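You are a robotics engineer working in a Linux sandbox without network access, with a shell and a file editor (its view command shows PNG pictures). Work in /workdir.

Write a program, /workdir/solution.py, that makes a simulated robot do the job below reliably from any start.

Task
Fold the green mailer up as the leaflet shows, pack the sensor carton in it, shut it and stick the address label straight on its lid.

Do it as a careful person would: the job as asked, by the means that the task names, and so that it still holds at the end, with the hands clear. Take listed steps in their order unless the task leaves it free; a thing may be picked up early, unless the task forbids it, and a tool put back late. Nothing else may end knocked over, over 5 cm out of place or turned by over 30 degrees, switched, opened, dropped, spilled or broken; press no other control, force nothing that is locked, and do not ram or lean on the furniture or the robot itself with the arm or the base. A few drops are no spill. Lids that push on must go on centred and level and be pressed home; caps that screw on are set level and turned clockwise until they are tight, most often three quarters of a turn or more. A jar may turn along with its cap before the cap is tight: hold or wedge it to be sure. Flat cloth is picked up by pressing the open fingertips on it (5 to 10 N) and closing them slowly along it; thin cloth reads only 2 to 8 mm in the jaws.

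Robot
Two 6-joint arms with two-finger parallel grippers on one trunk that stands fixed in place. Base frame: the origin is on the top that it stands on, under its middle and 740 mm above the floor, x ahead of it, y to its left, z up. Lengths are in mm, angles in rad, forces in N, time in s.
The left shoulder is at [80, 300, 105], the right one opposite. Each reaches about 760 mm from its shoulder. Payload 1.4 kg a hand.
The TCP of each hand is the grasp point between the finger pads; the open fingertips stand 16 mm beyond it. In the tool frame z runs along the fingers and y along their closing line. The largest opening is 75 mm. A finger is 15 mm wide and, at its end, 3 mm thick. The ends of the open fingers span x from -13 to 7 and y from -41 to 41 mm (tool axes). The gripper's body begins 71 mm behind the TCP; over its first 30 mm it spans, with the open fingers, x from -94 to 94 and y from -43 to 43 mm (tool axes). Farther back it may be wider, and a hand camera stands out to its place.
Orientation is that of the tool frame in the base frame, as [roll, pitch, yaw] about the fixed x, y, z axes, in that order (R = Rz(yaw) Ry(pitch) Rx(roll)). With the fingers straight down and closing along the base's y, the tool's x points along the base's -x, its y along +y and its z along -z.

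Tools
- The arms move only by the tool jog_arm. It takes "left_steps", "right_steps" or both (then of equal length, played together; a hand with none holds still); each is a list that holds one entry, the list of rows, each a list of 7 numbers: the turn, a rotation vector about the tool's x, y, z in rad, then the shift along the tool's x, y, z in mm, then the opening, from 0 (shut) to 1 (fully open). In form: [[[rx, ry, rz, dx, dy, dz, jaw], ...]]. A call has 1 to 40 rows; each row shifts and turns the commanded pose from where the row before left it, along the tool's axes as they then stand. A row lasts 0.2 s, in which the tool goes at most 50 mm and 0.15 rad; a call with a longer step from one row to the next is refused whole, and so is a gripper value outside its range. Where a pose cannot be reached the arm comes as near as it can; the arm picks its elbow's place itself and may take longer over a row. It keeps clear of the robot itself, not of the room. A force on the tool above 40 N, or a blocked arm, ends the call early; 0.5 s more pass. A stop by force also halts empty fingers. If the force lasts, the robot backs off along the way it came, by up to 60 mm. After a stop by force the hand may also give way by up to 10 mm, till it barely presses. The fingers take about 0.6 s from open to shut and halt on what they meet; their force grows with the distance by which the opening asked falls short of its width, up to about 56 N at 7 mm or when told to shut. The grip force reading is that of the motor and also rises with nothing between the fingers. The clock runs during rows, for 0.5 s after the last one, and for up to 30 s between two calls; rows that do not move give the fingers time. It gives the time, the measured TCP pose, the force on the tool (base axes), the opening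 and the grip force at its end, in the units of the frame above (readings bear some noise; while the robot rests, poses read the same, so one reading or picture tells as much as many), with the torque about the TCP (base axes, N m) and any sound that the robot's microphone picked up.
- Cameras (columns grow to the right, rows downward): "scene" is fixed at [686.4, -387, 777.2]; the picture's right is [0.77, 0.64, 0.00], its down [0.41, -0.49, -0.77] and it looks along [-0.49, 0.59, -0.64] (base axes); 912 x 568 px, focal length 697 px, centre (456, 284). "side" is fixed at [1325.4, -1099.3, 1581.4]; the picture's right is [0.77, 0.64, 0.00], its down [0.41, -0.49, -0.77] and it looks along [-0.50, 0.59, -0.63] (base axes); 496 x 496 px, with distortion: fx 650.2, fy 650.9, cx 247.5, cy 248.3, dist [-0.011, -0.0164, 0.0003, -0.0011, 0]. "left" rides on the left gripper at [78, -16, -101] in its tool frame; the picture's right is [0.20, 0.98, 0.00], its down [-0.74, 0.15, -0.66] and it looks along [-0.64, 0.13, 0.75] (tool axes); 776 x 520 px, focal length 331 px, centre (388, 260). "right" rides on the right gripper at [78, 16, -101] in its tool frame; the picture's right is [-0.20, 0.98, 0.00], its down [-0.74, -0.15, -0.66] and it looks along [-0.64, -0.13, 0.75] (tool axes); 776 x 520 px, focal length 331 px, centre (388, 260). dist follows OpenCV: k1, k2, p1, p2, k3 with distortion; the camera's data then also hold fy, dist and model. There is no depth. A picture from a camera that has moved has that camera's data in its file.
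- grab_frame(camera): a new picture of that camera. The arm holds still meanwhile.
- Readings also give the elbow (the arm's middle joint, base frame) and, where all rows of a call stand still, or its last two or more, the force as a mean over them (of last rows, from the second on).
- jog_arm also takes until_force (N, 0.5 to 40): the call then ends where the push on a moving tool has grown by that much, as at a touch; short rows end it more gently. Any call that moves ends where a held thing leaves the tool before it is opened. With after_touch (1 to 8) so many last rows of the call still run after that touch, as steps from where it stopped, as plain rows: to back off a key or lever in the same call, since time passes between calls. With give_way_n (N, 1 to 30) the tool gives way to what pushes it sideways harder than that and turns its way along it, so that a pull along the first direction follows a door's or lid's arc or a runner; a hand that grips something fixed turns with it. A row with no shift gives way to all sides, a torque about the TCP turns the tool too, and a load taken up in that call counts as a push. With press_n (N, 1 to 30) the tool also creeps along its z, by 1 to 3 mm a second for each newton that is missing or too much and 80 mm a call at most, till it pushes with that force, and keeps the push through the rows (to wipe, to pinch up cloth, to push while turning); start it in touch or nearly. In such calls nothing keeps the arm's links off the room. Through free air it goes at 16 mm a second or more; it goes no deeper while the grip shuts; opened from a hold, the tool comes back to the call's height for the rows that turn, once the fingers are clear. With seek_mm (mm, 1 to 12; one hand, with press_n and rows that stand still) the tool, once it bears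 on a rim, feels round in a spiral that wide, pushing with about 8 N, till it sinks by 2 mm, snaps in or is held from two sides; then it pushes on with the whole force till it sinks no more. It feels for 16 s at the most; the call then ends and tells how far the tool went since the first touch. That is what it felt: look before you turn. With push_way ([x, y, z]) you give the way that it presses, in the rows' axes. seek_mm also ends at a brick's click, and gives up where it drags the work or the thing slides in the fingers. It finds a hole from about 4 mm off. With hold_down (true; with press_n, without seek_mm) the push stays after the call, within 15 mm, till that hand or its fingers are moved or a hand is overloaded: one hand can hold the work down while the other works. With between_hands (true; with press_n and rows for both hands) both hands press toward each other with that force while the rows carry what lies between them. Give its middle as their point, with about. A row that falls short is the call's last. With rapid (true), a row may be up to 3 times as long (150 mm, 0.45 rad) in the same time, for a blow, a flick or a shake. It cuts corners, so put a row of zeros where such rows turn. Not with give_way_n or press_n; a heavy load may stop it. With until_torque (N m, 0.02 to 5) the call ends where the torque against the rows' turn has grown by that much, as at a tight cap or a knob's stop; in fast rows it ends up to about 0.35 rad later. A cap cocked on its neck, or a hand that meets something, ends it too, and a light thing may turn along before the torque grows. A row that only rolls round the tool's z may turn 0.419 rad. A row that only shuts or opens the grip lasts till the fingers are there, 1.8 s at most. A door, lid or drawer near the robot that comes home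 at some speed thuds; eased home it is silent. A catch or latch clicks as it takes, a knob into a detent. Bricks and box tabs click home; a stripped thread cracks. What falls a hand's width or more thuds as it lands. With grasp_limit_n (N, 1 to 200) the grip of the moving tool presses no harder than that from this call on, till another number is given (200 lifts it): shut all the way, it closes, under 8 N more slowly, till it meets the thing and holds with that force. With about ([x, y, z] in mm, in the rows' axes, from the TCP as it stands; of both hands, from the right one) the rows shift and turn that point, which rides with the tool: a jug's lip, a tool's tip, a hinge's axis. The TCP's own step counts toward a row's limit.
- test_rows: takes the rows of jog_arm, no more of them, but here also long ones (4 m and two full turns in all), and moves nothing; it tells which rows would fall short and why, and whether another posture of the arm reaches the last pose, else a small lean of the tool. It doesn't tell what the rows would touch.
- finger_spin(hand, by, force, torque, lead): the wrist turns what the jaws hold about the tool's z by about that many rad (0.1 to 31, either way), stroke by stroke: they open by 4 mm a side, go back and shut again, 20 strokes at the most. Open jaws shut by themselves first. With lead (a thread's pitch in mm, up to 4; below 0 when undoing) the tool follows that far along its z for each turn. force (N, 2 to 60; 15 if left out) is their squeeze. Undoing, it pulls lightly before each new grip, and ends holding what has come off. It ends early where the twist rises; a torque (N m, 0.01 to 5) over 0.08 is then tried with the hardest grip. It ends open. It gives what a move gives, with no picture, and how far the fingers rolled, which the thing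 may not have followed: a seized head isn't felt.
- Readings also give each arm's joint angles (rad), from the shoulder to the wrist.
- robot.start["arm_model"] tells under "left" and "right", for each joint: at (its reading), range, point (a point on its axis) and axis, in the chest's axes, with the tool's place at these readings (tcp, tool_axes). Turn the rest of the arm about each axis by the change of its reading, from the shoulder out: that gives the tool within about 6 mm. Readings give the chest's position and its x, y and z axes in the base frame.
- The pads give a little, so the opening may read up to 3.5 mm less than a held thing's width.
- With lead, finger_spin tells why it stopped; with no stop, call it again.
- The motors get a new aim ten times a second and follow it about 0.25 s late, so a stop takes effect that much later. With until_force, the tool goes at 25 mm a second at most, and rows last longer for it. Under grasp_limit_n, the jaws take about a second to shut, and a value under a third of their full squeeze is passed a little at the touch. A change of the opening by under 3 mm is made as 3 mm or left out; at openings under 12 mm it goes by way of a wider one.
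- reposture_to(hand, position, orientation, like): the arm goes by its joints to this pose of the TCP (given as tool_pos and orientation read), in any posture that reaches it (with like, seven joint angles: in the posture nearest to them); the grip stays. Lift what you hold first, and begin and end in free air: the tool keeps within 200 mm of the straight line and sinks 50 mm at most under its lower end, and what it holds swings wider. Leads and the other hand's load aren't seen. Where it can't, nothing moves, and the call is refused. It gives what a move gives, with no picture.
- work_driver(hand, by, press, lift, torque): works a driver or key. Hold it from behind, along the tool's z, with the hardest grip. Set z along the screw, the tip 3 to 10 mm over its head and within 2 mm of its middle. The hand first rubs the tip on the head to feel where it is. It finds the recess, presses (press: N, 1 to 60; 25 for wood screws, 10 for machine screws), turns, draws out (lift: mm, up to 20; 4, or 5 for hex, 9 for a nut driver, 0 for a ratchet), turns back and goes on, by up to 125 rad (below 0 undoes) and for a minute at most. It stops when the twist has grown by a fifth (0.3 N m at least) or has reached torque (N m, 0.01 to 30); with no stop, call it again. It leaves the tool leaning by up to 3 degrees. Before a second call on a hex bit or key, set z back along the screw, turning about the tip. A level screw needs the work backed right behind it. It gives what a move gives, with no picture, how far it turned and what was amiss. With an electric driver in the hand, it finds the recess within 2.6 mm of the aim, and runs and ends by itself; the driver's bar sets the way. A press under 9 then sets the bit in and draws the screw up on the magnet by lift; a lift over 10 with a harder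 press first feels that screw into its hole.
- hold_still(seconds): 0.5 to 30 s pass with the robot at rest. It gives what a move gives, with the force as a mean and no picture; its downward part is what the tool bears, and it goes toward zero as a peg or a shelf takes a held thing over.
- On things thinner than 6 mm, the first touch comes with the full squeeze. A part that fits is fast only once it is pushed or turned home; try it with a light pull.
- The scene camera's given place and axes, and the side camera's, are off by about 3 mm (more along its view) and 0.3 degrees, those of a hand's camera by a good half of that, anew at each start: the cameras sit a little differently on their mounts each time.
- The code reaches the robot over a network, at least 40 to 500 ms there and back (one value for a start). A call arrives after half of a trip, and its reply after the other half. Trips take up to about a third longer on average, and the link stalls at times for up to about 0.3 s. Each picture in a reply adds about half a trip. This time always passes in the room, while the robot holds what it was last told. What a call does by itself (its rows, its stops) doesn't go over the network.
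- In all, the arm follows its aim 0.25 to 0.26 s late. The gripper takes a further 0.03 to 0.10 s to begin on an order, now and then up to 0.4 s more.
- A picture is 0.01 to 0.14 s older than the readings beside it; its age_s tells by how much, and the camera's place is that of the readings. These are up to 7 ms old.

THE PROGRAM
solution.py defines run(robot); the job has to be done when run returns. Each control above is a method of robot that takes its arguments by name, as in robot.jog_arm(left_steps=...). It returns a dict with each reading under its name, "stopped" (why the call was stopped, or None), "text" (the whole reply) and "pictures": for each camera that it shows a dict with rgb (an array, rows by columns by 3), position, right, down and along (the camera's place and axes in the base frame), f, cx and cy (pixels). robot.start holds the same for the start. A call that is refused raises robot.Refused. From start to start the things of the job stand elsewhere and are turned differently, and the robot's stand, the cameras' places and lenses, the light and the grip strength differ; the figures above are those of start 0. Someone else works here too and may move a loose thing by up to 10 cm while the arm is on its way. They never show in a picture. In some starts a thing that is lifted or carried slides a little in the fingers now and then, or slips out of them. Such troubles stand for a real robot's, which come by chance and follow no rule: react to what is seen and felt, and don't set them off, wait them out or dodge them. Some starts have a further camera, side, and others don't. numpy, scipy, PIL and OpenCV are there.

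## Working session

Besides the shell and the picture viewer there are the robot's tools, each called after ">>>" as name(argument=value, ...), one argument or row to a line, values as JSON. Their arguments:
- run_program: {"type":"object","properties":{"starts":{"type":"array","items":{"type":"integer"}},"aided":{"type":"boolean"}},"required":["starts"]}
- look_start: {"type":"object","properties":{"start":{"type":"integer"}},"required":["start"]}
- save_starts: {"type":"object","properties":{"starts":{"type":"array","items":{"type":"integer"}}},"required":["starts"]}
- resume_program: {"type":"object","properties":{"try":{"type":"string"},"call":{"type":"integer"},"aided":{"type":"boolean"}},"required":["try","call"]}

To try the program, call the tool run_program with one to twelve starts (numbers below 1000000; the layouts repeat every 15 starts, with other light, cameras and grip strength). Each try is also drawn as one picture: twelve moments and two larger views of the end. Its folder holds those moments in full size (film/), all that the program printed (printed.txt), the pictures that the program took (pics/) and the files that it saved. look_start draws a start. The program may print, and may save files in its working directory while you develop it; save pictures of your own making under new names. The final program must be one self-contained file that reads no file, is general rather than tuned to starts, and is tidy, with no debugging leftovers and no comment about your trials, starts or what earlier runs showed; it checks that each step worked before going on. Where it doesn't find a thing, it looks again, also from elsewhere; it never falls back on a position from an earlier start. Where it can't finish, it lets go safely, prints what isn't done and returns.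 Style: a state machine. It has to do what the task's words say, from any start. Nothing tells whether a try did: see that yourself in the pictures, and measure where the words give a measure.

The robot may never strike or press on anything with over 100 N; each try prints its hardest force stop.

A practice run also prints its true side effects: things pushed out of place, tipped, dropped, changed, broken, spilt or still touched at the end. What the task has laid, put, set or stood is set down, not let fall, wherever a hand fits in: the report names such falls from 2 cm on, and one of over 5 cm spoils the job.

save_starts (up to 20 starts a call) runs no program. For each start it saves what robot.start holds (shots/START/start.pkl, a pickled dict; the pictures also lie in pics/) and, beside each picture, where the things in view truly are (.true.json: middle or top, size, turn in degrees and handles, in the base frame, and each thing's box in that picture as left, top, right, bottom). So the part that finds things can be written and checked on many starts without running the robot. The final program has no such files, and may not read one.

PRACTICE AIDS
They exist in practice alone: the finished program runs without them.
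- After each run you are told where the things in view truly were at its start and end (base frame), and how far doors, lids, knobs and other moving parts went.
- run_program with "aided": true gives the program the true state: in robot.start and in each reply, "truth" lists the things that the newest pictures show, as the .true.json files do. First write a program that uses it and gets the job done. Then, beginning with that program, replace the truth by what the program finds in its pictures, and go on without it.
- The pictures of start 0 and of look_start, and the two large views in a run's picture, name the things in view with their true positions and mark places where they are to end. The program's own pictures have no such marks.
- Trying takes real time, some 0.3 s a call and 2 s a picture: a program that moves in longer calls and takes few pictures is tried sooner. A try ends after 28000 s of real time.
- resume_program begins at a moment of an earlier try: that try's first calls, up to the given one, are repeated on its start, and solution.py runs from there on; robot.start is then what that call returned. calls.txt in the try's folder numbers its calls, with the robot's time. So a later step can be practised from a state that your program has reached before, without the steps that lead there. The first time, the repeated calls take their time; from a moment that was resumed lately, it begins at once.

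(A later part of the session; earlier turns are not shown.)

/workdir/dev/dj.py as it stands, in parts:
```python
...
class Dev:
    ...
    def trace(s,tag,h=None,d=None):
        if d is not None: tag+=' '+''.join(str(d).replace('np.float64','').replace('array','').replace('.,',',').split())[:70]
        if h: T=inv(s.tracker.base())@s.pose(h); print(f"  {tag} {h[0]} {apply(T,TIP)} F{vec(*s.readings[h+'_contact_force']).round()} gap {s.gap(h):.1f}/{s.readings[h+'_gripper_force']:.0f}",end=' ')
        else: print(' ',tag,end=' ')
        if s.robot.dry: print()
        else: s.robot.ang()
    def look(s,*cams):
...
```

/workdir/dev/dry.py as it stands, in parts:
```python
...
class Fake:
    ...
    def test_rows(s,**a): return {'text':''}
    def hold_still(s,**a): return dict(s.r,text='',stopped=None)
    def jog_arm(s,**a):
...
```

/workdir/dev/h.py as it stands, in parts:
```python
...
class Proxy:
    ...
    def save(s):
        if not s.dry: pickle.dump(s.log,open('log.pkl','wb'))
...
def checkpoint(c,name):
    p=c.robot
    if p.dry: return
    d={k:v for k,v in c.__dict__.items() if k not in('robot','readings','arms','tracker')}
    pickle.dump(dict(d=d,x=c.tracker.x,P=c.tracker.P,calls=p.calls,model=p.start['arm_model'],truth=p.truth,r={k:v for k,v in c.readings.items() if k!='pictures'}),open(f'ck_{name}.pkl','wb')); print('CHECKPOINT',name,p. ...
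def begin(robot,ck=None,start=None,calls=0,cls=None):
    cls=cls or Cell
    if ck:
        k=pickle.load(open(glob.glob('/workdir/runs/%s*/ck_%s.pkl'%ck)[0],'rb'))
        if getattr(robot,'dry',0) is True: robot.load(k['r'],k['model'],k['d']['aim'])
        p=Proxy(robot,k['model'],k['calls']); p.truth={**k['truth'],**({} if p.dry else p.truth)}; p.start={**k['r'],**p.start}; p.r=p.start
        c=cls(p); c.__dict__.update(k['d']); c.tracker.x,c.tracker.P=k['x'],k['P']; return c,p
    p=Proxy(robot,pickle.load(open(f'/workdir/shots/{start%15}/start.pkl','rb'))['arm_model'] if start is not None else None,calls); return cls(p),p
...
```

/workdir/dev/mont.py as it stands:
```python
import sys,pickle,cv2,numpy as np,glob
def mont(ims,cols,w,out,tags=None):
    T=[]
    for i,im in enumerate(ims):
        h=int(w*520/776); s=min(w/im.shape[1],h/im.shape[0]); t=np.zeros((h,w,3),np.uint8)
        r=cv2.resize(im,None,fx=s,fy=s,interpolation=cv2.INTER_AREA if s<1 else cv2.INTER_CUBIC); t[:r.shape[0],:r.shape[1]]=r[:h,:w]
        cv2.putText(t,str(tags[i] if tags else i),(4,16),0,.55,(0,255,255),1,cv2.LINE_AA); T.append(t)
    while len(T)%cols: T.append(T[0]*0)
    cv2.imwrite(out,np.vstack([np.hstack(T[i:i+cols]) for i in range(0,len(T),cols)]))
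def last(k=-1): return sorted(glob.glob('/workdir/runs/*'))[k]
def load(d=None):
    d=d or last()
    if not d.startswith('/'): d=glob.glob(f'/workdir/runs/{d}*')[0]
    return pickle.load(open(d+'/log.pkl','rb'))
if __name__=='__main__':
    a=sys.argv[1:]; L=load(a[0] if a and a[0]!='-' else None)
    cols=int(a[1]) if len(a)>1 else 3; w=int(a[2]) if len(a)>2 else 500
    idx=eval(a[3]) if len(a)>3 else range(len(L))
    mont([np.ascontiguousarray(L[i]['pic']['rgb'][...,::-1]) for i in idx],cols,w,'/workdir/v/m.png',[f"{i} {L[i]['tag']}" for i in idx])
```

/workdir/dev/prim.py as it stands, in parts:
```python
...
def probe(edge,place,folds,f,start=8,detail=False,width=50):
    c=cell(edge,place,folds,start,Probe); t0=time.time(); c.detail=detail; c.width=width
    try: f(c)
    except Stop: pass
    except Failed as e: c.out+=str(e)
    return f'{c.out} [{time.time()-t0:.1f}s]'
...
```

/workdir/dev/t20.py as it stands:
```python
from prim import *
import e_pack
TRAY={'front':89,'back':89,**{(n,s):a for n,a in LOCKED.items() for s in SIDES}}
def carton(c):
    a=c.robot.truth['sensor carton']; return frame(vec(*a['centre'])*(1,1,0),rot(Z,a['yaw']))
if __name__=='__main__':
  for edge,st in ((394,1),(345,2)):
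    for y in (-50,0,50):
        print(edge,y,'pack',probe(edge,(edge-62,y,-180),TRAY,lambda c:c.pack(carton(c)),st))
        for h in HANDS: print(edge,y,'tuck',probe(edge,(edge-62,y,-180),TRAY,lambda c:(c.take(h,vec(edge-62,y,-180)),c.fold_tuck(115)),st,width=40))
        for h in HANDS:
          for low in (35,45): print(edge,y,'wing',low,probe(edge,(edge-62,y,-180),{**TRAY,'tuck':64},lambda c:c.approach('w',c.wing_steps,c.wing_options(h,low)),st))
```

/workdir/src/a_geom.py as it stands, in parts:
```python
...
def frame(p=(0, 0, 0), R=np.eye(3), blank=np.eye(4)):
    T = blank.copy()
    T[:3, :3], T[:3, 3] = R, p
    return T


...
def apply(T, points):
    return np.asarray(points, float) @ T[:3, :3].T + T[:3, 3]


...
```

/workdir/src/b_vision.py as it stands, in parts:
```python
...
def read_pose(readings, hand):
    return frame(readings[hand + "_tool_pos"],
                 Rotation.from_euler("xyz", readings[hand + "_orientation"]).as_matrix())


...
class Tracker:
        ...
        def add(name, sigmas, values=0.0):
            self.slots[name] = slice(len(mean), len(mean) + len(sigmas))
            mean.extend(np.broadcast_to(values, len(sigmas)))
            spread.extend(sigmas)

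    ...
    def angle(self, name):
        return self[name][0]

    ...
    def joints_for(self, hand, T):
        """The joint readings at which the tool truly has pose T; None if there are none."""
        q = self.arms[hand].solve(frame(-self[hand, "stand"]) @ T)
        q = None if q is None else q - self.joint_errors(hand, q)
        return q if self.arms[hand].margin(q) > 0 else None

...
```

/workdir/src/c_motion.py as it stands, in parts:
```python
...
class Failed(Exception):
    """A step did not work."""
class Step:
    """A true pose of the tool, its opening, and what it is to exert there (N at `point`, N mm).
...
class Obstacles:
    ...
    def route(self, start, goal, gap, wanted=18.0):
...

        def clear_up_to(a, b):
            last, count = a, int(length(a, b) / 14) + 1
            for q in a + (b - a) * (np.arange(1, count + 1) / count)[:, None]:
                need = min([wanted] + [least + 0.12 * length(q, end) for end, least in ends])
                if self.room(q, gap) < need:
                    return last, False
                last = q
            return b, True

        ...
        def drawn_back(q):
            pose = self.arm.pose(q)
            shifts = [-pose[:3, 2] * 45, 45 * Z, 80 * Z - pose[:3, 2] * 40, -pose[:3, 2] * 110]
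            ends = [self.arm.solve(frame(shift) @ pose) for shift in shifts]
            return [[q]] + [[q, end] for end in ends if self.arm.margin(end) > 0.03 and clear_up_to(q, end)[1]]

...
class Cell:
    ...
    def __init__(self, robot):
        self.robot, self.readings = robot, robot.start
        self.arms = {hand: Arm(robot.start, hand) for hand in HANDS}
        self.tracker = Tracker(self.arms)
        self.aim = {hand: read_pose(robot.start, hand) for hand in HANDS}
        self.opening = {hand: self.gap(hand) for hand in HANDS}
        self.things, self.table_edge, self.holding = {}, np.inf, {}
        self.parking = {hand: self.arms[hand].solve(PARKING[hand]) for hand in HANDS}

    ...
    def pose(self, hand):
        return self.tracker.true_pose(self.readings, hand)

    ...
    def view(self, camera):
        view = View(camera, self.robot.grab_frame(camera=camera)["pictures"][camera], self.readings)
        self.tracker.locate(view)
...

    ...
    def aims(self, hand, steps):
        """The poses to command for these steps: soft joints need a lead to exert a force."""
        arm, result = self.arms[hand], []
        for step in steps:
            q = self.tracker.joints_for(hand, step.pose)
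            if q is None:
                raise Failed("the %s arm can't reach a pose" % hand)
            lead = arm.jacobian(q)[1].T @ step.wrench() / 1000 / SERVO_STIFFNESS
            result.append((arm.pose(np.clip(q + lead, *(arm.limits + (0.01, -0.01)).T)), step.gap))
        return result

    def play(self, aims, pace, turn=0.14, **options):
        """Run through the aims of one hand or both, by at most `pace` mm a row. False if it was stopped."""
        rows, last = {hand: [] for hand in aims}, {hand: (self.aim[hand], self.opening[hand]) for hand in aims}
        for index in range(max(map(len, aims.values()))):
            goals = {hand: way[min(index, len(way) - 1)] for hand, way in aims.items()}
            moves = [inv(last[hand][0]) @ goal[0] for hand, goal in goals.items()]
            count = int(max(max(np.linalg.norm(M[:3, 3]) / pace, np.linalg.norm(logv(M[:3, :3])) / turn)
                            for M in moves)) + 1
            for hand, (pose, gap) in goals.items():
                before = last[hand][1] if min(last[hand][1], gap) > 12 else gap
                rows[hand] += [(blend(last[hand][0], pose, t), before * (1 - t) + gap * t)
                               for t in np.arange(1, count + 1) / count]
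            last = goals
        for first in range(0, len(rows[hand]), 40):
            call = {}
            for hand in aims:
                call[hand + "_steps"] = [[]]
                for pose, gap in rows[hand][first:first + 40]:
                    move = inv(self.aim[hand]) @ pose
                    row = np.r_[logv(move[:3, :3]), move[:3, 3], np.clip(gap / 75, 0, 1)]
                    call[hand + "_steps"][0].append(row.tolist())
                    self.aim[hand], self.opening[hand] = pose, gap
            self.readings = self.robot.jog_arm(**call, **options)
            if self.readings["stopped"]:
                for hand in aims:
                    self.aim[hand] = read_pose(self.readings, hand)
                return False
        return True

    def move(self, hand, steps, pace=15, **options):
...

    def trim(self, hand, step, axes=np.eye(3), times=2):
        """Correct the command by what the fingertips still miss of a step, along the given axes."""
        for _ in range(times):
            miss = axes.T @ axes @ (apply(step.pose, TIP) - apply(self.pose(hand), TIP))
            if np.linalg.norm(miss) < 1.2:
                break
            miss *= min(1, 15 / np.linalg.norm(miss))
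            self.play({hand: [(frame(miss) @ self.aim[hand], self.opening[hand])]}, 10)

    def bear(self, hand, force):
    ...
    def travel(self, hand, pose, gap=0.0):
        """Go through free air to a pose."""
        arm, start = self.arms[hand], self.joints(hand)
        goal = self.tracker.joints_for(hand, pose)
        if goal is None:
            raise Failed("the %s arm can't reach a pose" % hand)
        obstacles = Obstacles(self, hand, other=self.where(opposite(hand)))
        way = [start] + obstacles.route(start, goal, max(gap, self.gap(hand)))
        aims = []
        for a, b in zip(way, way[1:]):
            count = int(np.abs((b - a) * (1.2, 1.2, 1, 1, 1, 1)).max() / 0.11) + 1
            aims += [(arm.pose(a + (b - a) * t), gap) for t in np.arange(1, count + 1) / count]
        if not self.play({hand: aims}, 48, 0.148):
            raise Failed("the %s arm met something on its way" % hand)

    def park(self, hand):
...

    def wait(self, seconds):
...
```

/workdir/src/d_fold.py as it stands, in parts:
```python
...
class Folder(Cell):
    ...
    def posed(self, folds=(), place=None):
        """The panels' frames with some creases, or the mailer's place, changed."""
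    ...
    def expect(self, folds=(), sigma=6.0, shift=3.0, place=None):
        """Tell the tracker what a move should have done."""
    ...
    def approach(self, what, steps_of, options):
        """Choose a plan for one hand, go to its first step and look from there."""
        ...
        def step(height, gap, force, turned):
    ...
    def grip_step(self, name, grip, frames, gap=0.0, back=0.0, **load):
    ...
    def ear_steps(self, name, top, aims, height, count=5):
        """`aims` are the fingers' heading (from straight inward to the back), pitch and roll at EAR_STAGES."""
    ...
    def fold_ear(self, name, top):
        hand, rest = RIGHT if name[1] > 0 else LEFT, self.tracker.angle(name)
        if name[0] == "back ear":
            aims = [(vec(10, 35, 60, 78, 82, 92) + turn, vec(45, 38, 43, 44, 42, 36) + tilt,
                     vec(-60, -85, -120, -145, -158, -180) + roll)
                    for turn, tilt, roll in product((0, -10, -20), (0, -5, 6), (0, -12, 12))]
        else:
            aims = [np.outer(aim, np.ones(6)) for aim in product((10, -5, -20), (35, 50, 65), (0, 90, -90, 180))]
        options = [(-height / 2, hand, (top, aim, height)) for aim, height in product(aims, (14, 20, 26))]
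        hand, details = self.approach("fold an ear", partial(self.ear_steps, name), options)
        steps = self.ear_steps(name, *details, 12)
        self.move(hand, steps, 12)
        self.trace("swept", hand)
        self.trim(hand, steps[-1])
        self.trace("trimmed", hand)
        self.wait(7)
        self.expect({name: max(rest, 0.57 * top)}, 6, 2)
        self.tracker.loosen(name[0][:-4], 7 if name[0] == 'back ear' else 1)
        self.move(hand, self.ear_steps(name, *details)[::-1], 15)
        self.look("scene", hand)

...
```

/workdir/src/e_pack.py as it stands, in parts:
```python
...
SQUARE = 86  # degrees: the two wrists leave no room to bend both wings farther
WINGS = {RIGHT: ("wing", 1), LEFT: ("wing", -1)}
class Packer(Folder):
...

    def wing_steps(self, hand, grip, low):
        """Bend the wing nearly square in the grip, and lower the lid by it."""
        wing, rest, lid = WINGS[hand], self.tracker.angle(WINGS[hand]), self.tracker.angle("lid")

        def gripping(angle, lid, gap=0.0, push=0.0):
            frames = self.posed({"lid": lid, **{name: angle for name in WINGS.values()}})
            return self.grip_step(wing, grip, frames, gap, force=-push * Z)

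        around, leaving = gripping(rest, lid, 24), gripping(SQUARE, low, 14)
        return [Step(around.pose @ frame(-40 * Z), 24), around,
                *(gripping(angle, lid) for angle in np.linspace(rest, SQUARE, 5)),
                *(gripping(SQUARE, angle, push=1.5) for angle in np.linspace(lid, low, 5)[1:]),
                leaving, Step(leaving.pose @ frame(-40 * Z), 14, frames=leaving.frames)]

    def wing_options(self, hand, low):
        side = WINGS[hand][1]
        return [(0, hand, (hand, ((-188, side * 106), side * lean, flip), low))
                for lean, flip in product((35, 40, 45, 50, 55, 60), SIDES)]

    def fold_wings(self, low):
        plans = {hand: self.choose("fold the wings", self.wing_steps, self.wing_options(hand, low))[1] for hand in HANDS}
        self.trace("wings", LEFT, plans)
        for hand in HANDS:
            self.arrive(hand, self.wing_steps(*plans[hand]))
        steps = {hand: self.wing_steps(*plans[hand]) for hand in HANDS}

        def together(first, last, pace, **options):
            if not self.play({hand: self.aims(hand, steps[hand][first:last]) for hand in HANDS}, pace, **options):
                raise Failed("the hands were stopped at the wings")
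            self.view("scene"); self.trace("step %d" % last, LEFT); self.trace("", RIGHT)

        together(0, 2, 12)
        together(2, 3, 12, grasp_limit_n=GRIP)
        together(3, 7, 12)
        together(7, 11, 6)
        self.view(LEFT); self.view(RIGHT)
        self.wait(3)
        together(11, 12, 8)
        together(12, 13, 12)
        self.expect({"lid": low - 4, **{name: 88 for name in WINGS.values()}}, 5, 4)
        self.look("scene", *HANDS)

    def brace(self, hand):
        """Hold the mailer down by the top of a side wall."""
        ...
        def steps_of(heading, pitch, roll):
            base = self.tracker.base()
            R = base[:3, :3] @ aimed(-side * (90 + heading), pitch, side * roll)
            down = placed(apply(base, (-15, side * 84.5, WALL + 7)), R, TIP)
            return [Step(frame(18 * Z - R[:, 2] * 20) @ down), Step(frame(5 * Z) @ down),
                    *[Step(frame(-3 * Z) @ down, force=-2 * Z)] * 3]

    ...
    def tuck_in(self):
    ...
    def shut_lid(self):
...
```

```bash
cd /workdir; python3 - <<'E'
s=open('src/e_pack.py').read()
a=s.index('    def wing_steps'); b=s.index('    def wing_options')
s=s[:a]+'''    def wing_steps(self, hand, grip, low):
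        """Bend the wing nearly square in the grip and lower the lid by it; at last it pivots in the fingers."""
        wing, rest, lid = WINGS[hand], self.tracker.angle(WINGS[hand]), self.tracker.angle("lid")

        def gripping(angle, lid, gap=0.0, push=0.0):
            frames = self.posed({"lid": lid, **{name: angle for name in WINGS.values()}})
            spot, lean, flip = grip
            lean += np.sign(lean) * max(0, lid + 20 - abs(lean))
            return self.grip_step(wing, (spot, lean, flip), frames, gap, force=-push * Z)

        around, leaving = gripping(rest, lid, 24), gripping(SQUARE, low, 30)
        return [Step(around.pose @ frame(-40 * Z), 24), around,
                *(gripping(angle, lid) for angle in np.linspace(rest, SQUARE, 5)),
                *(gripping(SQUARE, angle, push=2.5) for angle in np.linspace(lid, low, 5)[1:]),
                leaving, Step(leaving.pose @ frame(-45 * Z), 30, frames=leaving.frames)]

'''+s[b:]
s=s.replace('''        together(7, 11, 6)
        self.view(LEFT); self.view(RIGHT)
        self.wait(3)
''','''        together(7, 9, 6)
        together(8, 9, 6, grasp_limit_n=10)
        together(9, 11, 6)
        self.view(LEFT); self.view(RIGHT)
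        self.wait(6)
''').replace('self.expect({"lid": low - 4,','self.expect({"lid": 0.65 * low,')
open('src/e_pack.py','w').write(s)
s=open('src/c_motion.py').read()
s=s.replace('''        def clear_up_to(a, b):''','''        def clear_up_to(a, b, widening=0.12):''').replace('least + 0.12 * length','least + widening * length')
s=s.replace('clear_up_to(q, end)[1]]','clear_up_to(q, end, 0.02)[1]]')
open('src/c_motion.py','w').write(s)
E
cd dev; cat > t21.py <<'E'
from t20 import *
for edge,st in ((394,1),(345,2)):
  for low in (42,48,54): print(edge,'wing',low,probe(edge,(edge-62,0,-180),{**TRAY},lambda c:c.approach('w',c.wing_steps,c.wing_options(LEFT,low)),st,True))
E
python3 t21.py
```

```text
     l ('left',((-188,-106),-35,-1),42) . . . . . . . . . -0:rootB/TU -9:rootB/TU -8:rootB/TU .
     l ('left',((-188,-106),-40,-1),42) . . . . . . . . . -0:rootB/TU -9:rootB/TU -8:rootB/TU .
     l ('left',((-188,-106),-45,-1),42) . . . . . . 10:rootB/TU 10:rootB/TU 10:rootB/TU -0:rootB/TU -9:rootB/TU -8:rootB/TU .
     l ('left',((-188,-106),-50,-1),42) 10:j3 . . . . 9:rootB/TU 2:rootB/TU 2:rootB/TU 2:rootB/TU -0:rootB/TU -9:rootB/TU -8:rootB/TU .
394 wing 42 -- [1.1s]
     l ('left',((-188,-106),-35,-1),48) . . . . . . . . . -6:rootB/TU -6:rootB/TU -7:rootB/TU .
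     l ('left',((-188,-106),-40,-1),48) . . . . . . . . . -6:rootB/TU -6:rootB/TU -7:rootB/TU .
     l ('left',((-188,-106),-45,-1),48) . . . . . . 10:rootB/TU 10:rootB/TU 10:rootB/TU -6:rootB/TU -6:rootB/TU -7:rootB/TU .
     l ('left',((-188,-106),-50,-1),48) 10:j3 . . . . 9:rootB/TU 2:rootB/TU 2:rootB/TU 2:rootB/TU -6:rootB/TU -6:rootB/TU -7:rootB/TU .
394 wing 48 -- [1.1s]
     l ('left',((-188,-106),-35,-1),54) . . . . . . . . 7:rootB/TU -8:rootB/TU -10:rail/TU -10:rootB/TU 8:rootB/TU
     l ('left',((-188,-106),-40,-1),54) . . . . . . . . 7:rootB/TU -8:rootB/TU -10:rail/TU -10:rootB/TU 8:rootB/TU
     l ('left',((-188,-106),-45,-1),54) . . . . . . 10:rootB/TU 10:rootB/TU 7:rootB/TU -8:rootB/TU -10:rail/TU -10:rootB/TU 8:rootB/TU
     l ('left',((-188,-106),-50,-1),54) 10:j3 . . . . 9:rootB/TU 2:rootB/TU 2:rootB/TU 2:rootB/TU -8:rootB/TU -10:rail/TU -10:rootB/TU 8:rootB/TU
394 wing 54 -- [1.1s]
     l ('left',((-188,-106),-35,-1),42) . . . . . . . . . -0:rootB/TU -9:rootB/TU -8:rootB/TU .
     l ('left',((-188,-106),-40,-1),42) . . . . . . . . . -0:rootB/TU -9:rootB/TU -8:rootB/TU .
     l ('left',((-188,-106),-45,-1),42) . . . . . . 10:rootB/TU 10:rootB/TU 10:rootB/TU -0:rootB/TU -9:rootB/TU -8:rootB/TU .
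     l ('left',((-188,-106),-50,-1),42) . . . . . 9:rootB/TU 2:rootB/TU 2:rootB/TU 2:rootB/TU -0:rootB/TU -9:rootB/TU -8:rootB/TU .
345 wing 42 -- [1.1s]
     l ('left',((-188,-106),-35,-1),48) . . . . . . . . . -6:rootB/TU -6:rootB/TU -7:rootB/TU .
     l ('left',((-188,-106),-40,-1),48) . . . . . . . . . -6:rootB/TU -6:rootB/TU -7:rootB/TU .
     l ('left',((-188,-106),-45,-1),48) . . . . . . 10:rootB/TU 10:rootB/TU 10:rootB/TU -6:rootB/TU -6:rootB/TU -7:rootB/TU .
     l ('left',((-188,-106),-50,-1),48) . . . . . 9:rootB/TU 2:rootB/TU 2:rootB/TU 2:rootB/TU -6:rootB/TU -6:rootB/TU -7:rootB/TU .
345 wing 48 -- [1.1s]
     l ('left',((-188,-106),-35,-1),54) . . . . . . . . 7:rootB/TU -8:rootB/TU -10:rail/TU -10:rootB/TU 8:rootB/TU
     l ('left',((-188,-106),-40,-1),54) . . . . . . . . 7:rootB/TU -8:rootB/TU -10:rail/TU -10:rootB/TU 8:rootB/TU
     l ('left',((-188,-106),-45,-1),54) . . . . . . 10:rootB/TU 10:rootB/TU 7:rootB/TU -8:rootB/TU -10:rail/TU -10:rootB/TU 8:rootB/TU
     l ('left',((-188,-106),-50,-1),54) . . . . . 9:rootB/TU 2:rootB/TU 2:rootB/TU 2:rootB/TU -8:rootB/TU -10:rail/TU -10:rootB/TU 8:rootB/TU
345 wing 54 -- [1.1s]
```

```bash
cd /workdir; python3 - <<'E'
s=open('src/e_pack.py').read()
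s=s.replace('''            spot, lean, flip = grip
            lean += np.sign(lean) * max(0, lid + 20 - abs(lean))
            return self.grip_step(wing, (spot, lean, flip), frames, gap, force=-push * Z)''','''            return self.grip_step(wing, grip, frames, gap, force=-push * Z)''').replace("; at last it pivots in the fingers.",".")
s=s.replace('''        together(7, 9, 6)
        together(8, 9, 6, grasp_limit_n=10)
        together(9, 11, 6)
''','''        together(7, 11, 6)
''').replace("for lean, flip in product((35, 40, 45, 50, 55, 60), SIDES)]","for lean, flip in product((40, 43, 46, 49, 52), SIDES)]").replace("gripping(SQUARE, low, 30)","gripping(SQUARE, low - 5, 30)")
open('src/e_pack.py','w').write(s)
E
cd dev; cat > t21.py <<'E'
from t20 import *
for edge,st in ((394,1),(345,2)):
  for low in (38,42): print(edge,'wing',low,probe(edge,(edge-62,0,-180),{**TRAY},lambda c:c.approach('w',c.wing_steps,c.wing_options(LEFT,low)),st,True))
E
python3 t21.py
cat > exp.py <<'E'
from dj import *
from d_fold import *
CK=('032_start1','packed')
def run(robot):
    c,p=begin(robot,ck=CK,cls=J)
    try: go(c,p)
    finally: p.save()
def go(c,p):
    t=c.tracker
    c.fold_wings(40); c.trace('wings'); checkpoint(c,'wings')
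    if t.angle('lid')<15: return
    c.brace(LEFT); checkpoint(c,'braced'); c.tuck_in(); c.trace('tucked'); checkpoint(c,'tucked')
    if t.angle('tuck')<85 or t.angle('lid')<55: return
    c.shut_lid(); c.trace('shut'); c.park(LEFT); c.park(RIGHT); c.wait(20); c.look('scene'); c.trace('end'); checkpoint(c,'shut')
E
python3 dry.py 032 2>&1 | tail -3 | cut -c1-200
```

```text
     l ('left',((-188,-106),-49,-1),38) 10:j3 . . . . 11:rootB/TU 4:rootB/TU 4:rootB/TU 4:rootB/TU 4:rootB/TU 4:rootB/TU 5:rootB/TU .
     l ('left',((-188,-106),-46,-1),38) 12:j3 . . . . . 9:rootB/TU 9:rootB/TU 9:rootB/TU 9:rootB/TU 2:j2 8:j2 10:j2
     l ('left',((-188,-106),-52,-1),38) 9:j3 . . 12:rootB/TU 10:rootB/TU 6:rootB/TU -1:rootB/TU -1:rootB/TU -1:rootB/TU -1:rootB/TU -1:rootB/TU 0:rootB/TU .
     l ('left',((-188,-106),-43,-1),38) . . . . . . . . . 10:j2 -1:j2 5:j2 6:j2
394 wing 38 4 l ('left',((-188,-106),-49,-1),38) [1.0s]
     l ('left',((-188,-106),-49,-1),42) 10:j3 . . . . 11:rootB/TU 4:rootB/TU 4:rootB/TU 4:rootB/TU 4:rootB/TU 0:j2 5:rootB/TU 8:j2
     l ('left',((-188,-106),-52,-1),42) 9:j3 . . 12:rootB/TU 10:rootB/TU 6:rootB/TU -1:rootB/TU -1:rootB/TU -1:rootB/TU -1:rootB/TU -1:rootB/TU 0:rootB/TU 12:j2
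     l ('left',((-188,-106),-46,-1),42) 12:j3 . . . . . 9:rootB/TU 9:rootB/TU 9:rootB/TU 9:rootB/TU -2:j2 3:j2 4:j2
     l ('left',((-188,-106),-43,-1),42) . . . . . . . . . 6:j2 -9:cam/table 0:j2 0:j2
394 wing 42 0 l ('left',((-188,-106),-49,-1),42) [1.0s]
     l ('left',((-188,-106),-49,-1),38) . . . . . 11:rootB/TU 4:rootB/TU 4:rootB/TU 4:rootB/TU 4:rootB/TU 4:rootB/TU 5:rootB/TU .
     l ('left',((-188,-106),-46,-1),38) . . . . . . 9:rootB/TU 9:rootB/TU 9:rootB/TU 9:rootB/TU 3:j2 9:j2 10:j4
     l ('left',((-188,-106),-52,-1),38) . . . 12:rootB/TU 10:rootB/TU 6:rootB/TU -1:rootB/TU -1:rootB/TU -1:rootB/TU -1:rootB/TU -1:rootB/TU 0:rootB/TU .
     l ('left',((-188,-106),-43,-1),38) . . . . . . . . . 10:j2 -1:j2 5:j2 7:j4
345 wing 38 4 l ('left',((-188,-106),-49,-1),38) [1.1s]
     l ('left',((-188,-106),-49,-1),42) . . . . . 11:rootB/TU 4:rootB/TU 4:rootB/TU 4:rootB/TU 4:rootB/TU 2:j2 5:rootB/TU 8:j4
     l ('left',((-188,-106),-52,-1),42) . . . 12:rootB/TU 10:rootB/TU 6:rootB/TU -1:rootB/TU -1:rootB/TU -1:rootB/TU -1:rootB/TU -1:rootB/TU 0:rootB/TU 12:j4
     l ('left',((-188,-106),-46,-1),42) . . . . . . 9:rootB/TU 9:rootB/TU 9:rootB/TU 9:rootB/TU -2:j2 4:j2 5:j4
     l ('left',((-188,-106),-43,-1),42) . . . . . . . . . 7:j2 -9:cam/table 0:j2 2:j4
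345 wing 42 2 l ('left',((-188,-106),-49,-1),42) [1.0s]
  shut 
  end 
dry ok, robot s 80.2 cpu 5.6
```

```bash
cd /workdir; python3 - <<'E'
s=open('src/e_pack.py').read()
s=s.replace('''frames = self.posed({"lid": lid, **{name: angle for name in WINGS.values()}})
            return self.grip_step(wing''','''frames = self.posed({"lid": lid, "tuck": -12, **{name: angle for name in WINGS.values()}})
            return self.grip_step(wing''').replace("product((40, 43, 46, 49, 52), SIDES)","product((43, 46, 49, 52, 55), SIDES)")
open('src/e_pack.py','w').write(s)
E
cd dev; sed -i 's/fold_wings(40)/fold_wings(42)/' exp.py; python3 dry.py 032 2>&1 | sed -n '1p;$p' | cut -c1-200
```

```text
  wings {'left':('left',((-188,-106),-52,-1),42),'right':('right',((-188,106), l [  24.6 -402.4  144.4] F[ 0. -1.  0.] gap 0.0/46 
dry ok, robot s 77.60000000000001 cpu 4.0
```

>>> resume_program(
  try="032_start1",
  call=296,
  aided=true,
)

```text
start 1: the program ran to its end; ended at 832 s after 66 calls; force stops 0; side effects: none; picture: runs/035_start1/film.png
truly, at the start (base frame, mm): green mailer middle [199.0, 242.0, 2.0], turned 103.0 degrees; sensor carton middle [136.0, -116.0, 16.0], turned 91.0 degrees; green mailer inside top [195.0, 241.0, 3.0], turned 103.0 degrees; address label middle [124.0, 554.0, 75.0], turned 91.0 degrees; green mailer front wall middle [282.0, 262.0, 2.0], turned to 0.0 degrees (shut 90.0, open 0.0); green mailer right front ear middle [256.0, 368.0, 2.0], turned to -0.0 degrees (shut 90.0, open 0.0); green mailer left front ear middle [307.0, 154.0, 2.0], turned to -0.0 degrees (shut 90.0, open 0.0); green mailer right outer wall middle [172.0, 356.0, 2.0], turned to -0.0 degrees (shut 90.0, open 0.0); green mailer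 left outer wall middle [226.0, 127.0, 2.0], turned to -0.0 degrees (shut 90.0, open 0.0); green mailer right wall top middle [164.0, 388.0, 2.0], turned to 0.0 degrees (shut 90.0, open 0.0); green mailer left wall top middle [234.0, 96.0, 2.0], turned to 0.0 degrees (shut 90.0, open 0.0); green mailer right inner wall middle [157.0, 418.0, 2.0], turned to 0.0 degrees (shut 90.0, open 0.0); green mailer left inner wall middle [241.0, 65.0, 2.0], turned to 0.0 degrees (shut 90.0, open 0.0); green mailer back wall middle [116.0, 222.0, 2.0], turned to -0.0 degrees (shut 90.0, open 0.0); green mailer right back ear middle [92.0, 329.0, 2.0], turned to 0.0 degrees (shut 90.0, open 0.0); green mailer left back ear middle [143.0, 115.0, 2.0], turned to 0.0 degrees (shut 90.0, open 0.0)
truly, at the end (base frame, mm): green mailer middle [327.0, -2.0, 2.0], turned -88.0 degrees; sensor carton middle [322.0, 2.0, 19.0], turned 92.0 degrees; green mailer inside top [331.0, -2.0, 3.0], turned -88.0 degrees; address label middle [124.0, 554.0, 75.0], turned 91.0 degrees; green mailer left outer wall middle [324.0, 86.0, 31.0], turned to 89.6 degrees (shut 90.0, open 0.0); green mailer left inner wall middle [325.0, 79.0, 32.0], turned to 100.8 degrees (shut 90.0, open 0.0); green mailer left wall top middle [325.0, 83.0, 60.0], turned to 78.3 degrees (shut 90.0, open 0.0); green mailer left lid wing middle [344.0, 84.0, 107.0], turned to 67.0 degrees (shut 90.0, open 0.0); green mailer tuck flap middle [341.0, -2.0, 188.0], turned to -0.9 degrees (shut 90.0, open 0.0); green mailer back wall middle [383.0, 0.0, 31.0], turned to 91.1 degrees (shut 90.0, open 0.0); green mailer front wall middle [271.0, -4.0, 30.0], turned to 89.4 degrees (shut 90.0, open 0.0); green mailer lid middle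 [366.0, -1.0, 112.0], turned to 17.0 degrees (shut 90.0, open 0.0); green mailer right inner wall middle [330.0, -84.0, 32.0], turned to 99.1 degrees (shut 90.0, open 0.0); green mailer right outer wall middle [330.0, -91.0, 31.0], turned to 89.6 degrees (shut 90.0, open 0.0); green mailer right wall top middle [330.0, -87.0, 60.0], turned to 80.1 degrees (shut 90.0, open 0.0); green mailer right front ear middle [298.0, -88.0, 29.0], turned to 89.5 degrees (shut 90.0, open 0.0)
truly, parts that move: green mailer front wall turns from 90 (shut) to 0 (open) degrees: 0 at the start, 0 to 89.4 on the way, 89.4 at the end; green mailer right front ear turns from 90 (shut) to 0 (open) degrees: -0 at the start, -0 to 89.5 on the way, 89.5 at the end; green mailer left front ear turns from 90 (shut) to 0 (open) degrees: -0 at the start, -0 to 89.5 on the way, 89.5 at the end; green mailer right outer wall turns from 90 (shut) to 0 (open) degrees: -0 at the start, -0 to 89.6 on the way, 89.6 at the end; green mailer left outer wall turns from 90 (shut) to 0 (open) degrees: -0 at the start, -0 to 89.6 on the way, 89.6 at the end; green mailer right wall top turns from 90 (shut) to 0 (open) degrees: 0 at the start, 0 to 80.1 on the way, 80.1 at the end; green mailer left wall top turns from 90 (shut) to 0 (open) degrees: 0 at the start, 0 to 78.5 on the way, 78.3 at the end; green mailer right inner wall turns from 90 (shut) to 0 (open) degrees: 0 at the start, 0 to 99.3 on the way, 99.1 at the end
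5 | [ 327.   -2. -178.] 0 c341
  TEXT 342 None ['right hand out of reach, approached as far as the arm can: row 2 (row 2: the arm would meet the other arm; short by 6.0 mm and 0.052 rad)']
  tuck 6 r [ -29.9 -117.1  210.2] F[ 1. -1. -0.] gap 0.0/11 LI=17 w-=67 w+=65 | [ 327.   -2. -178.] 0 c343
  TEXT 344 None ['right hand out of reach, approached as far as the arm can: row 1 (row 1: the arm would meet the other arm; short by 6.0 mm and 0.087 rad)']
  tuck 7 r [ -31.2 -119.4  212.2] F[-0.  2.  1.] gap 0.0/11 LI=17 w-=67 w+=65 | [ 327.   -2. -178.] 0 c345
  TEXT 346 None ['right hand out of reach, approached as far as the arm can: row 1 (row 1: the arm would meet the other arm; short by 5.0 mm and 0.087 rad)']
  tuck 8 r [ -31.3 -119.4  211.8] F[-1.  0. -1.] gap 0.0/11 LI=17 w-=67 w+=65 | [ 327.   -2. -178.] 0 c347
  TEXT 348 None ['right hand out of reach, approached as far as the arm can: row 1 (row 1: the arm would meet the other arm; short by 6.0 mm and 0.087 rad)']
  TEXT 349 None ['right hand out of reach, approached as far as the arm can: row 1 (row 1: the arm would meet the other arm; short by 6.0 mm and 0.0 rad)']
  TEXT 350 None ['right hand out of reach, approached as far as the arm can: row 1 (row 1: the arm would meet the other arm; short by 7.0 mm and 0.0 rad)']
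  tuck 9 r [ -31.1 -119.2  211.5] F[-0.  0.  1.] gap 0.0/11 LI=17 w-=67 w+=65 | [ 327.   -2. -178.] 0 c351
  TEXT 352 None ['right hand out of reach, approached as far as the arm can: row 1 (row 1: the arm would meet the other arm; short by 6.0 mm and 0.017 rad)']
  tuck 10 r [ -31.1 -119.2  211.5] F[-0.  0.  0.] gap 0.0/11 LI=17 w-=67 w+=65 | [ 327.   -2. -178.] 0 c353
  TEXT 354 None ['right hand out of reach, approached as far as the arm can: row 1 (row 1: the arm would meet the other arm; short by 7.0 mm and 0.035 rad)']
  tuck 11 r [ -31.2 -119.2  211.5] F[ 1. -1. -0.] gap 0.0/11 LI=17 w-=67 w+=65 | [ 327.   -2. -178.] 0 c355
  TEXT 356 None ['right hand out of reach, approached as far as the arm can: row 1 (row 1: the arm would meet the other arm; short by 7.0 mm and 0.017 rad)']
  tuck 12 r [ -31.2 -119.2  211.5] F[-0. -1. -1.] gap 0.0/12 LI=17 w-=67 w+=65 | [ 327.   -2. -178.] 0 c357
  TEXT 358 None ['right hand out of reach, approached as far as the arm can: row 1 (row 1: the arm would meet the other arm; short by 10.0 mm and 0.017 rad)']
   look 29 sr [0 4] err [-0.2 -0.8  0.1] LI+53 TU+98
   ADOPT
  tucked LI=17 w-=67 w+=65 | [ 327.   -2. -178.] 0 c362
CHECKPOINT tucked 362
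```

```bash
cd /workdir; head -32 runs/035*/printed.txt | cut -c1-230; cd dev; python3 mont.py 035 3 520 "[2,6,7,8,10,11,12,13,14]"
```

```text
  wings {'left':('left',((-188,-106),-52,-1),42),'right':('right',((-188,106), l [  24.7 -402.5  144.2] F[-0.  0.  0.] gap 0.0/45  | [ 328.    5. -179.] 0 c296
   look 0 l [51 53] err [-2.4 -1.7 -0.2]
   look 1 r [83 87] err [-1.6 -0.6 -0.1]
  step 2 l [ -58.4 -105.9  131.1] F[ 1. -0.  0.] gap 23.9/0  | [ 328.    5. -179.] 0 c302
   r [-57.1 105.7 137.1] F[2. 0. 1.] gap 23.9/0  | [ 328.    5. -179.] 0 c302
  step 3 l [ -58.  -106.2  131.1] F[-0.  0. -0.] gap 2.2/59 w-=3 | [ 327.    5. -180.] 0 c304
   r [-57.9 105.5 135.8] F[ 0. -1.  1.] gap 1.9/59 w-=3 | [ 327.    5. -180.] 0 c304
  step 7 l [-32.4 -81.8 132.4] F[-0. -1. -0.] gap 2.2/58 w-=87 w+=84 | [328.   6. 179.] 0 c306
   r [-29.7  80.9 136.5] F[-0. -1. -0.] gap 1.9/59 w-=87 w+=84 | [328.   6. 179.] 0 c306
  step 11 l [  9.  -80.   94.7] F[ 1. -2. -0.] gap 2.2/59 LI=40 w-=87 w+=87 | [ 331.    5. -179.] 0 c308
   r [12.1 79.6 99.3] F[-2. -0.  7.] gap 1.9/59 LI=40 w-=87 w+=87 | [ 331.    5. -179.] 0 c308
  step 12 l [  8.5 -78.9 100.1] F[-1. -0. -2.] gap 30.1/0 LI=17 w-=68 w+=66 | [ 331.    6. -179.] 0 c313
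   r [11.  81.1 99.4] F[-0. -0. -0.] gap 30.1/0 LI=17 w-=68 w+=66 | [ 331.    6. -179.] 0 c313
  TEXT 314 None ['left hand out of reach, approached as far as the arm can: row 4 (row 4: the arm would meet the other arm; short by 7.0 mm and 0.0 rad)']
  step 13 l [ 42.9 -81.  109.4] F[-1. -0.  0.] gap 30.1/0 LI=17 w-=68 w+=66 | [ 331.    6. -179.] 0 c315
   r [ 52.1  82.7 110. ] F[ 0. -1. -0.] gap 30.1/0 LI=17 w-=68 w+=66 | [ 331.    6. -179.] 0 c315
   look 10 slr [262 293] err [-0.8 -0.6 -0.1] LI+3 w++2
  wings LI=17 w-=68 w+=66 | [ 331.    6. -179.] 0 c318
CHECKPOINT wings 318
  TEXT 319 None ['right hand out of reach, approached as far as the arm can: row 1 (row 1: the arm would meet the other arm; short by 7.0 mm and 0.017 rad)']
   look 13 l [126 142] err [-1.1 -0.8 -0.1] BA-2 LI+3 w++2
  brace the mailer (0,25,225) l [ -23.3 -104.6   87.4] F[ 0. -0.  0.] gap 0.9/0 LI=17 w-=68 w+=66 | [ 331.    6. -179.] 0 c321
  braces l [ -14.4 -111.     4.1] F[-1.  1.  7.] gap 0.0/45 LI=17 w-=67 w+=65 | [ 327.   -2. -178.] 0 c326
CHECKPOINT braced 326
  TEXT 327 None ['right hand out of reach, approached as far as the arm can: row 4 (row 4: joint 4, 5 at its end (1 is at the shoulder); short by 30.0 mm and 0.122 rad)']
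   look 14 r [ 0 80] err [ 2.9  7.2 -1.1] BA-2 LI+3 w++3
   ADOPT
  tuck the flap in (([70,58,135.]),([25,40,135.])) r [ 28.  -23.2 196.5] F[ 1. -0.  1.] gap 0.0/11 LI=17 w-=67 w+=65 | [ 327.   -2. -178.] 0 c329
  tuck 0 r [ 29.1 -29.3 189.7] F[ 0.  1. -1.] gap 0.0/11 LI=17 w-=67 w+=65 | [ 327.   -2. -178.] 0 c331
  tuck 1 r [  2.9 -26.9 185.3] F[-1.  0.  0.] gap 0.0/11 LI=17 w-=67 w+=65 | [ 327.   -2. -178.] 0 c333
  tuck 2 r [  5.1 -39.7 198.2] F[ 0. -1. -1.] gap 0.0/11 LI=17 w-=67 w+=65 | [ 327.   -2. -178.] 0 c335
  tuck 3 r [ -3.3 -74.9 208.3] F[ 0. -3. -0.] gap 0.0/11 LI=17 w-=67 w+=65 | [ 327.   -2. -178.] 0 c337
```

View /workdir/v/m.png

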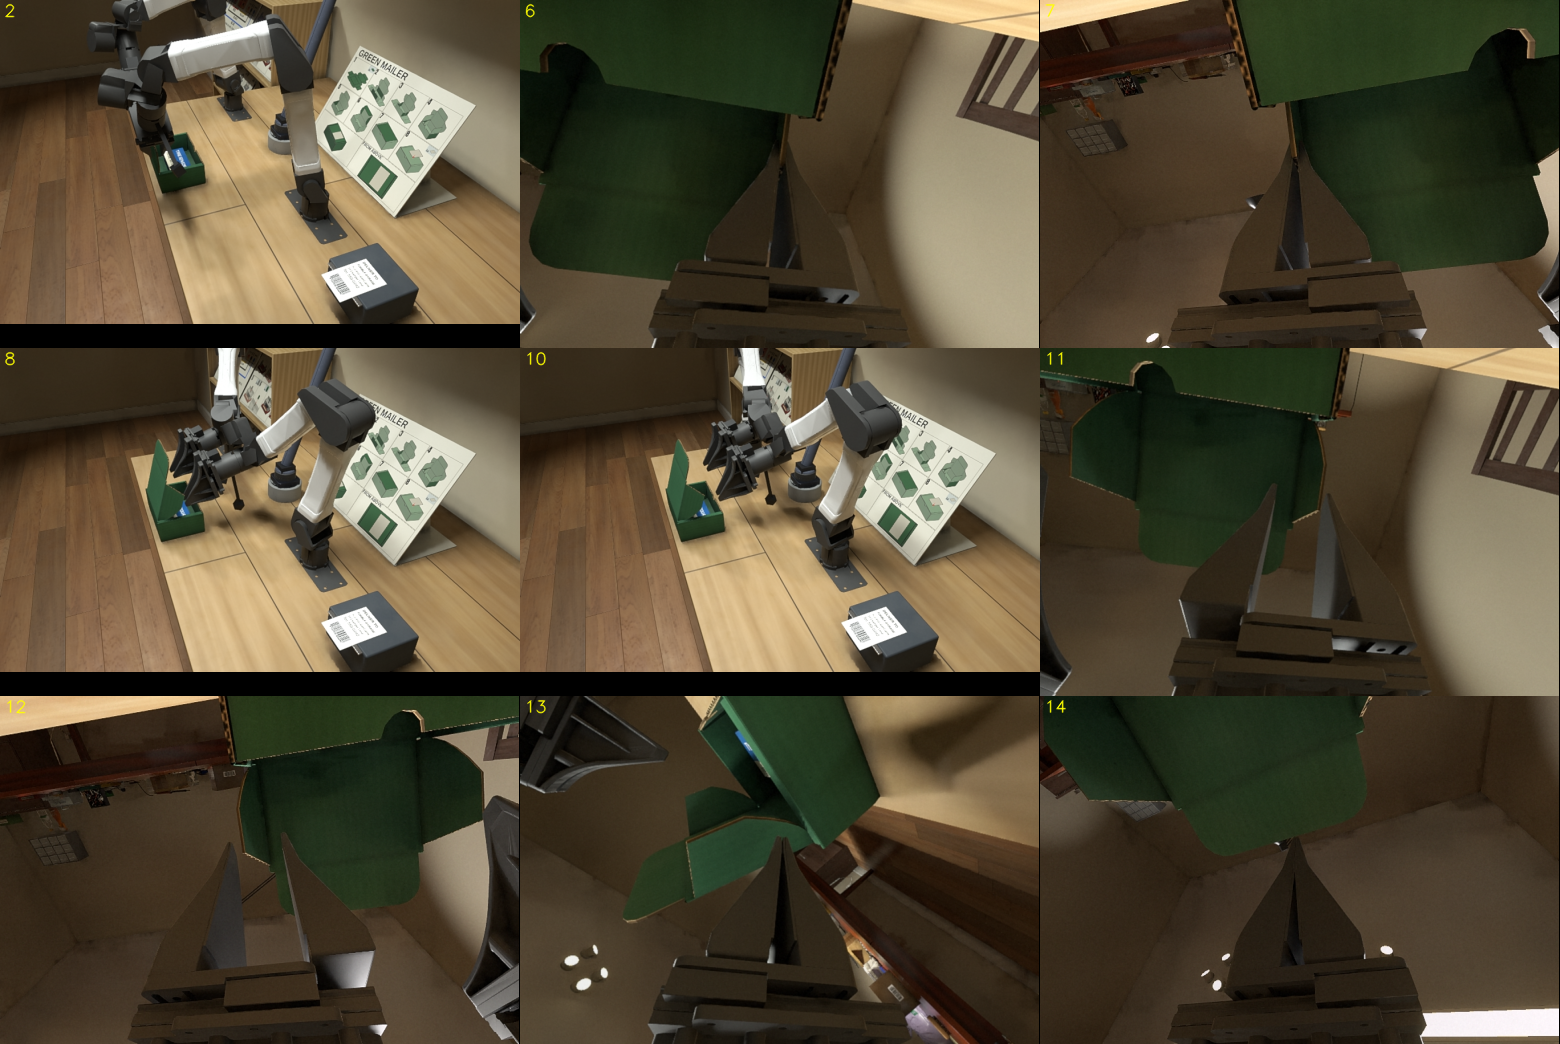

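```bash
cd /workdir; python3 - <<'E'
s=open('src/c_motion.py').read()
s=s.replace('''        self.things, self.table_edge, self.holding = {}, np.inf, {}
''','''        self.correction = {hand: np.zeros(3) for hand in HANDS}
        self.things, self.table_edge, self.holding, self.adrift = {}, np.inf, {}, set()
''')
s=s.replace("q = self.tracker.joints_for(hand, step.pose)\n            if q is None:\n                raise Failed(\"the %s arm can't reach a pose\" % hand)\n            lead","q = self.tracker.joints_for(hand, frame(self.correction[hand]) @ step.pose)\n            if q is None:\n                raise Failed(\"the %s arm can't reach a pose\" % hand)\n            lead")
s=s.replace('''            if self.readings["stopped"]:
                for hand in aims:
                    self.aim[hand] = read_pose(self.readings, hand)
                return False
        return True
''','''            astray = [hand for hand in aims
                      if self.readings["stopped"] or hand + " hand out of reach" in self.readings["text"]]
            for hand in astray:
                self.aim[hand] = read_pose(self.readings, hand)
                self.adrift.add(hand)
            if astray:
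                return False
        return True

    def anchor(self, hand):
        """After a stop the robot's aim is known only roughly: set it anew, in free air."""
        if hand in self.adrift:
            aim = self.aim[hand]
            self.readings = self.robot.reposture_to(
                hand=hand, position=aim[:3, 3].tolist(), like=self.readings[hand + "_joint angles"],
                orientation=Rotation.from_matrix(aim[:3, :3]).as_euler("xyz").tolist())
            self.adrift.discard(hand)
''')
s=s.replace('''            miss *= min(1, 15 / np.linalg.norm(miss))
''','''            miss *= min(1, 15 / np.linalg.norm(miss))
            self.correction[hand] += miss
''').replace('"""Correct the command by what the fingertips still miss of a step, along the given axes."""','"""Correct this and the following commands by what the fingertips miss of a step, along the given axes."""')
s=s.replace('''        if not self.play({hand: aims}, 48, 0.148):
            raise Failed("the %s arm met something on its way" % hand)
''','''        self.correction[hand][:] = 0
        if not self.play({hand: aims}, 48, 0.148):
            raise Failed("the %s arm met something on its way" % hand)
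        self.anchor(hand)
''')
open('src/c_motion.py','w').write(s)
s=open('src/d_fold.py').read()
s=s.replace('''        self.move(hand, self.ear_steps(name, *details)[::-1], 15)''','''        self.correction[hand][:] = 0
        self.move(hand, self.ear_steps(name, *details)[::-1], 15)''')
open('src/d_fold.py','w').write(s)
s=open('src/e_pack.py').read()
s=s.replace("apply(base, (-15, side * 84.5, WALL + 7))","apply(base, (22, side * 83, WALL + 7))")
s=s.replace('''        around, leaving = gripping(rest, lid, 24), gripping(SQUARE, low - 5, 30)''','''        around, leaving = gripping(rest, lid, 24), gripping(SQUARE - 8, low - 12, 30)''')
open('src/e_pack.py','w').write(s)
E
cd dev; cat > exp.py <<'E'
from dj import *
from d_fold import *
CK=('035_start1','wings')
def run(robot):
    c,p=begin(robot,ck=CK,cls=J)
    try: go(c,p)
    finally: p.save()
def go(c,p):
    t=c.tracker
    for h in HANDS: c.aim[h]=read_pose(c.readings,h); c.adrift.add(h)
    for h in HANDS: c.move(h,[Step(frame(vec(0,25 if h==LEFT else -25,0))@c.pose(h)@frame(-15*Z),30)])
    for h in HANDS:
        c.park(h); print('sync',h,apply(inv(c.aim[h]),read_pose(c.readings,h)[:3,3]))
    c.brace(LEFT); checkpoint(c,'braced'); c.tuck_in(); c.trace('tucked'); checkpoint(c,'tucked')
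    if t.angle('tuck')<85 or t.angle('lid')<55: return
    c.shut_lid(); c.trace('shut'); c.park(LEFT); c.park(RIGHT); c.wait(20); c.look('scene'); c.trace('end'); checkpoint(c,'shut')
E
python3 - <<'E'
s=open('/workdir/dev/dry.py').read()
s=s.replace("    def hold_still(","    def reposture_to(s,hand,position,orientation,like): s.T[hand]=frame(position,Rotation.from_euler('xyz',orientation).as_matrix()); return dict(s.r,text='',stopped=None)\n    def hold_still(")
open('/workdir/dev/dry.py','w').write(s)
E
python3 dry.py 035 2>&1 | tail -24 | cut -c1-200
```

```text
sync right [-0.7  1.  -2.6]
  brace the mailer (0,25,270) l [  22.  -101.1   91.5] F[-1. -0.  0.] gap 2.4/0 
  braces l [  26.1 -110.5   -4.6] F[-1. -0.  0.] gap 2.4/0 
  tuck the flap in (([70,58,135.]),([25,40,135.])) r [-29.9  15.  219.4] F[ 0. -1. -0.] gap 2.4/0 
  tuck 0 r [-29.9  15.  219.4] F[ 0. -1. -0.] gap 2.4/0 
  tuck 1 r [-35.3   0.1 193.9] F[ 0. -1. -0.] gap 2.4/0 
  tuck 2 r [-17.4   0.1 195.1] F[ 0. -1. -0.] gap 2.4/0 
  tuck 3 r [  1.7   0.1 188.1] F[ 0. -1. -0.] gap 2.4/0 
  tuck 4 r [ 17.5   0.1 177.6] F[ 0. -1. -0.] gap 2.4/0 
  tuck 5 r [ 29.9   0.1 164.8] F[ 0. -1. -0.] gap 2.4/0 
  tuck 6 r [ 38.7   0.1 149.2] F[ 0. -1. -0.] gap 2.4/0 
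  tuck 7 r [ 42.7   0.1 132.2] F[ 0. -1. -0.] gap 2.4/0 
  tuck 8 r [ 42.6   0.1 117.2] F[ 0. -1. -0.] gap 2.4/0 
  tuck 9 r [ 38.5   0.1 104.3] F[ 0. -1. -0.] gap 2.4/0 
  tuck 10 r [43.5  0.1 90.4] F[ 0. -1. -0.] gap 2.4/0 
  tuck 11 r [47.1  0.1 77.9] F[ 0. -1. -0.] gap 2.4/0 
  tuck 12 r [49.6  0.1 68.8] F[ 0. -1. -0.] gap 2.4/0 
  tucked 
  shut the lid (0,70,-180) l [ 10.5   0.1 119.1] F[-1. -0.  0.] gap 2.4/0 
  down l [32.3  0.1 62.5] F[-1. -0.  0.] gap 2.4/0 
  pressed l [ 45.5 -13.1  37.2] F[-1. -0.  0.] gap 2.4/0 
  shut 
  end 
dry ok, robot s 65.0 cpu 2.9
```

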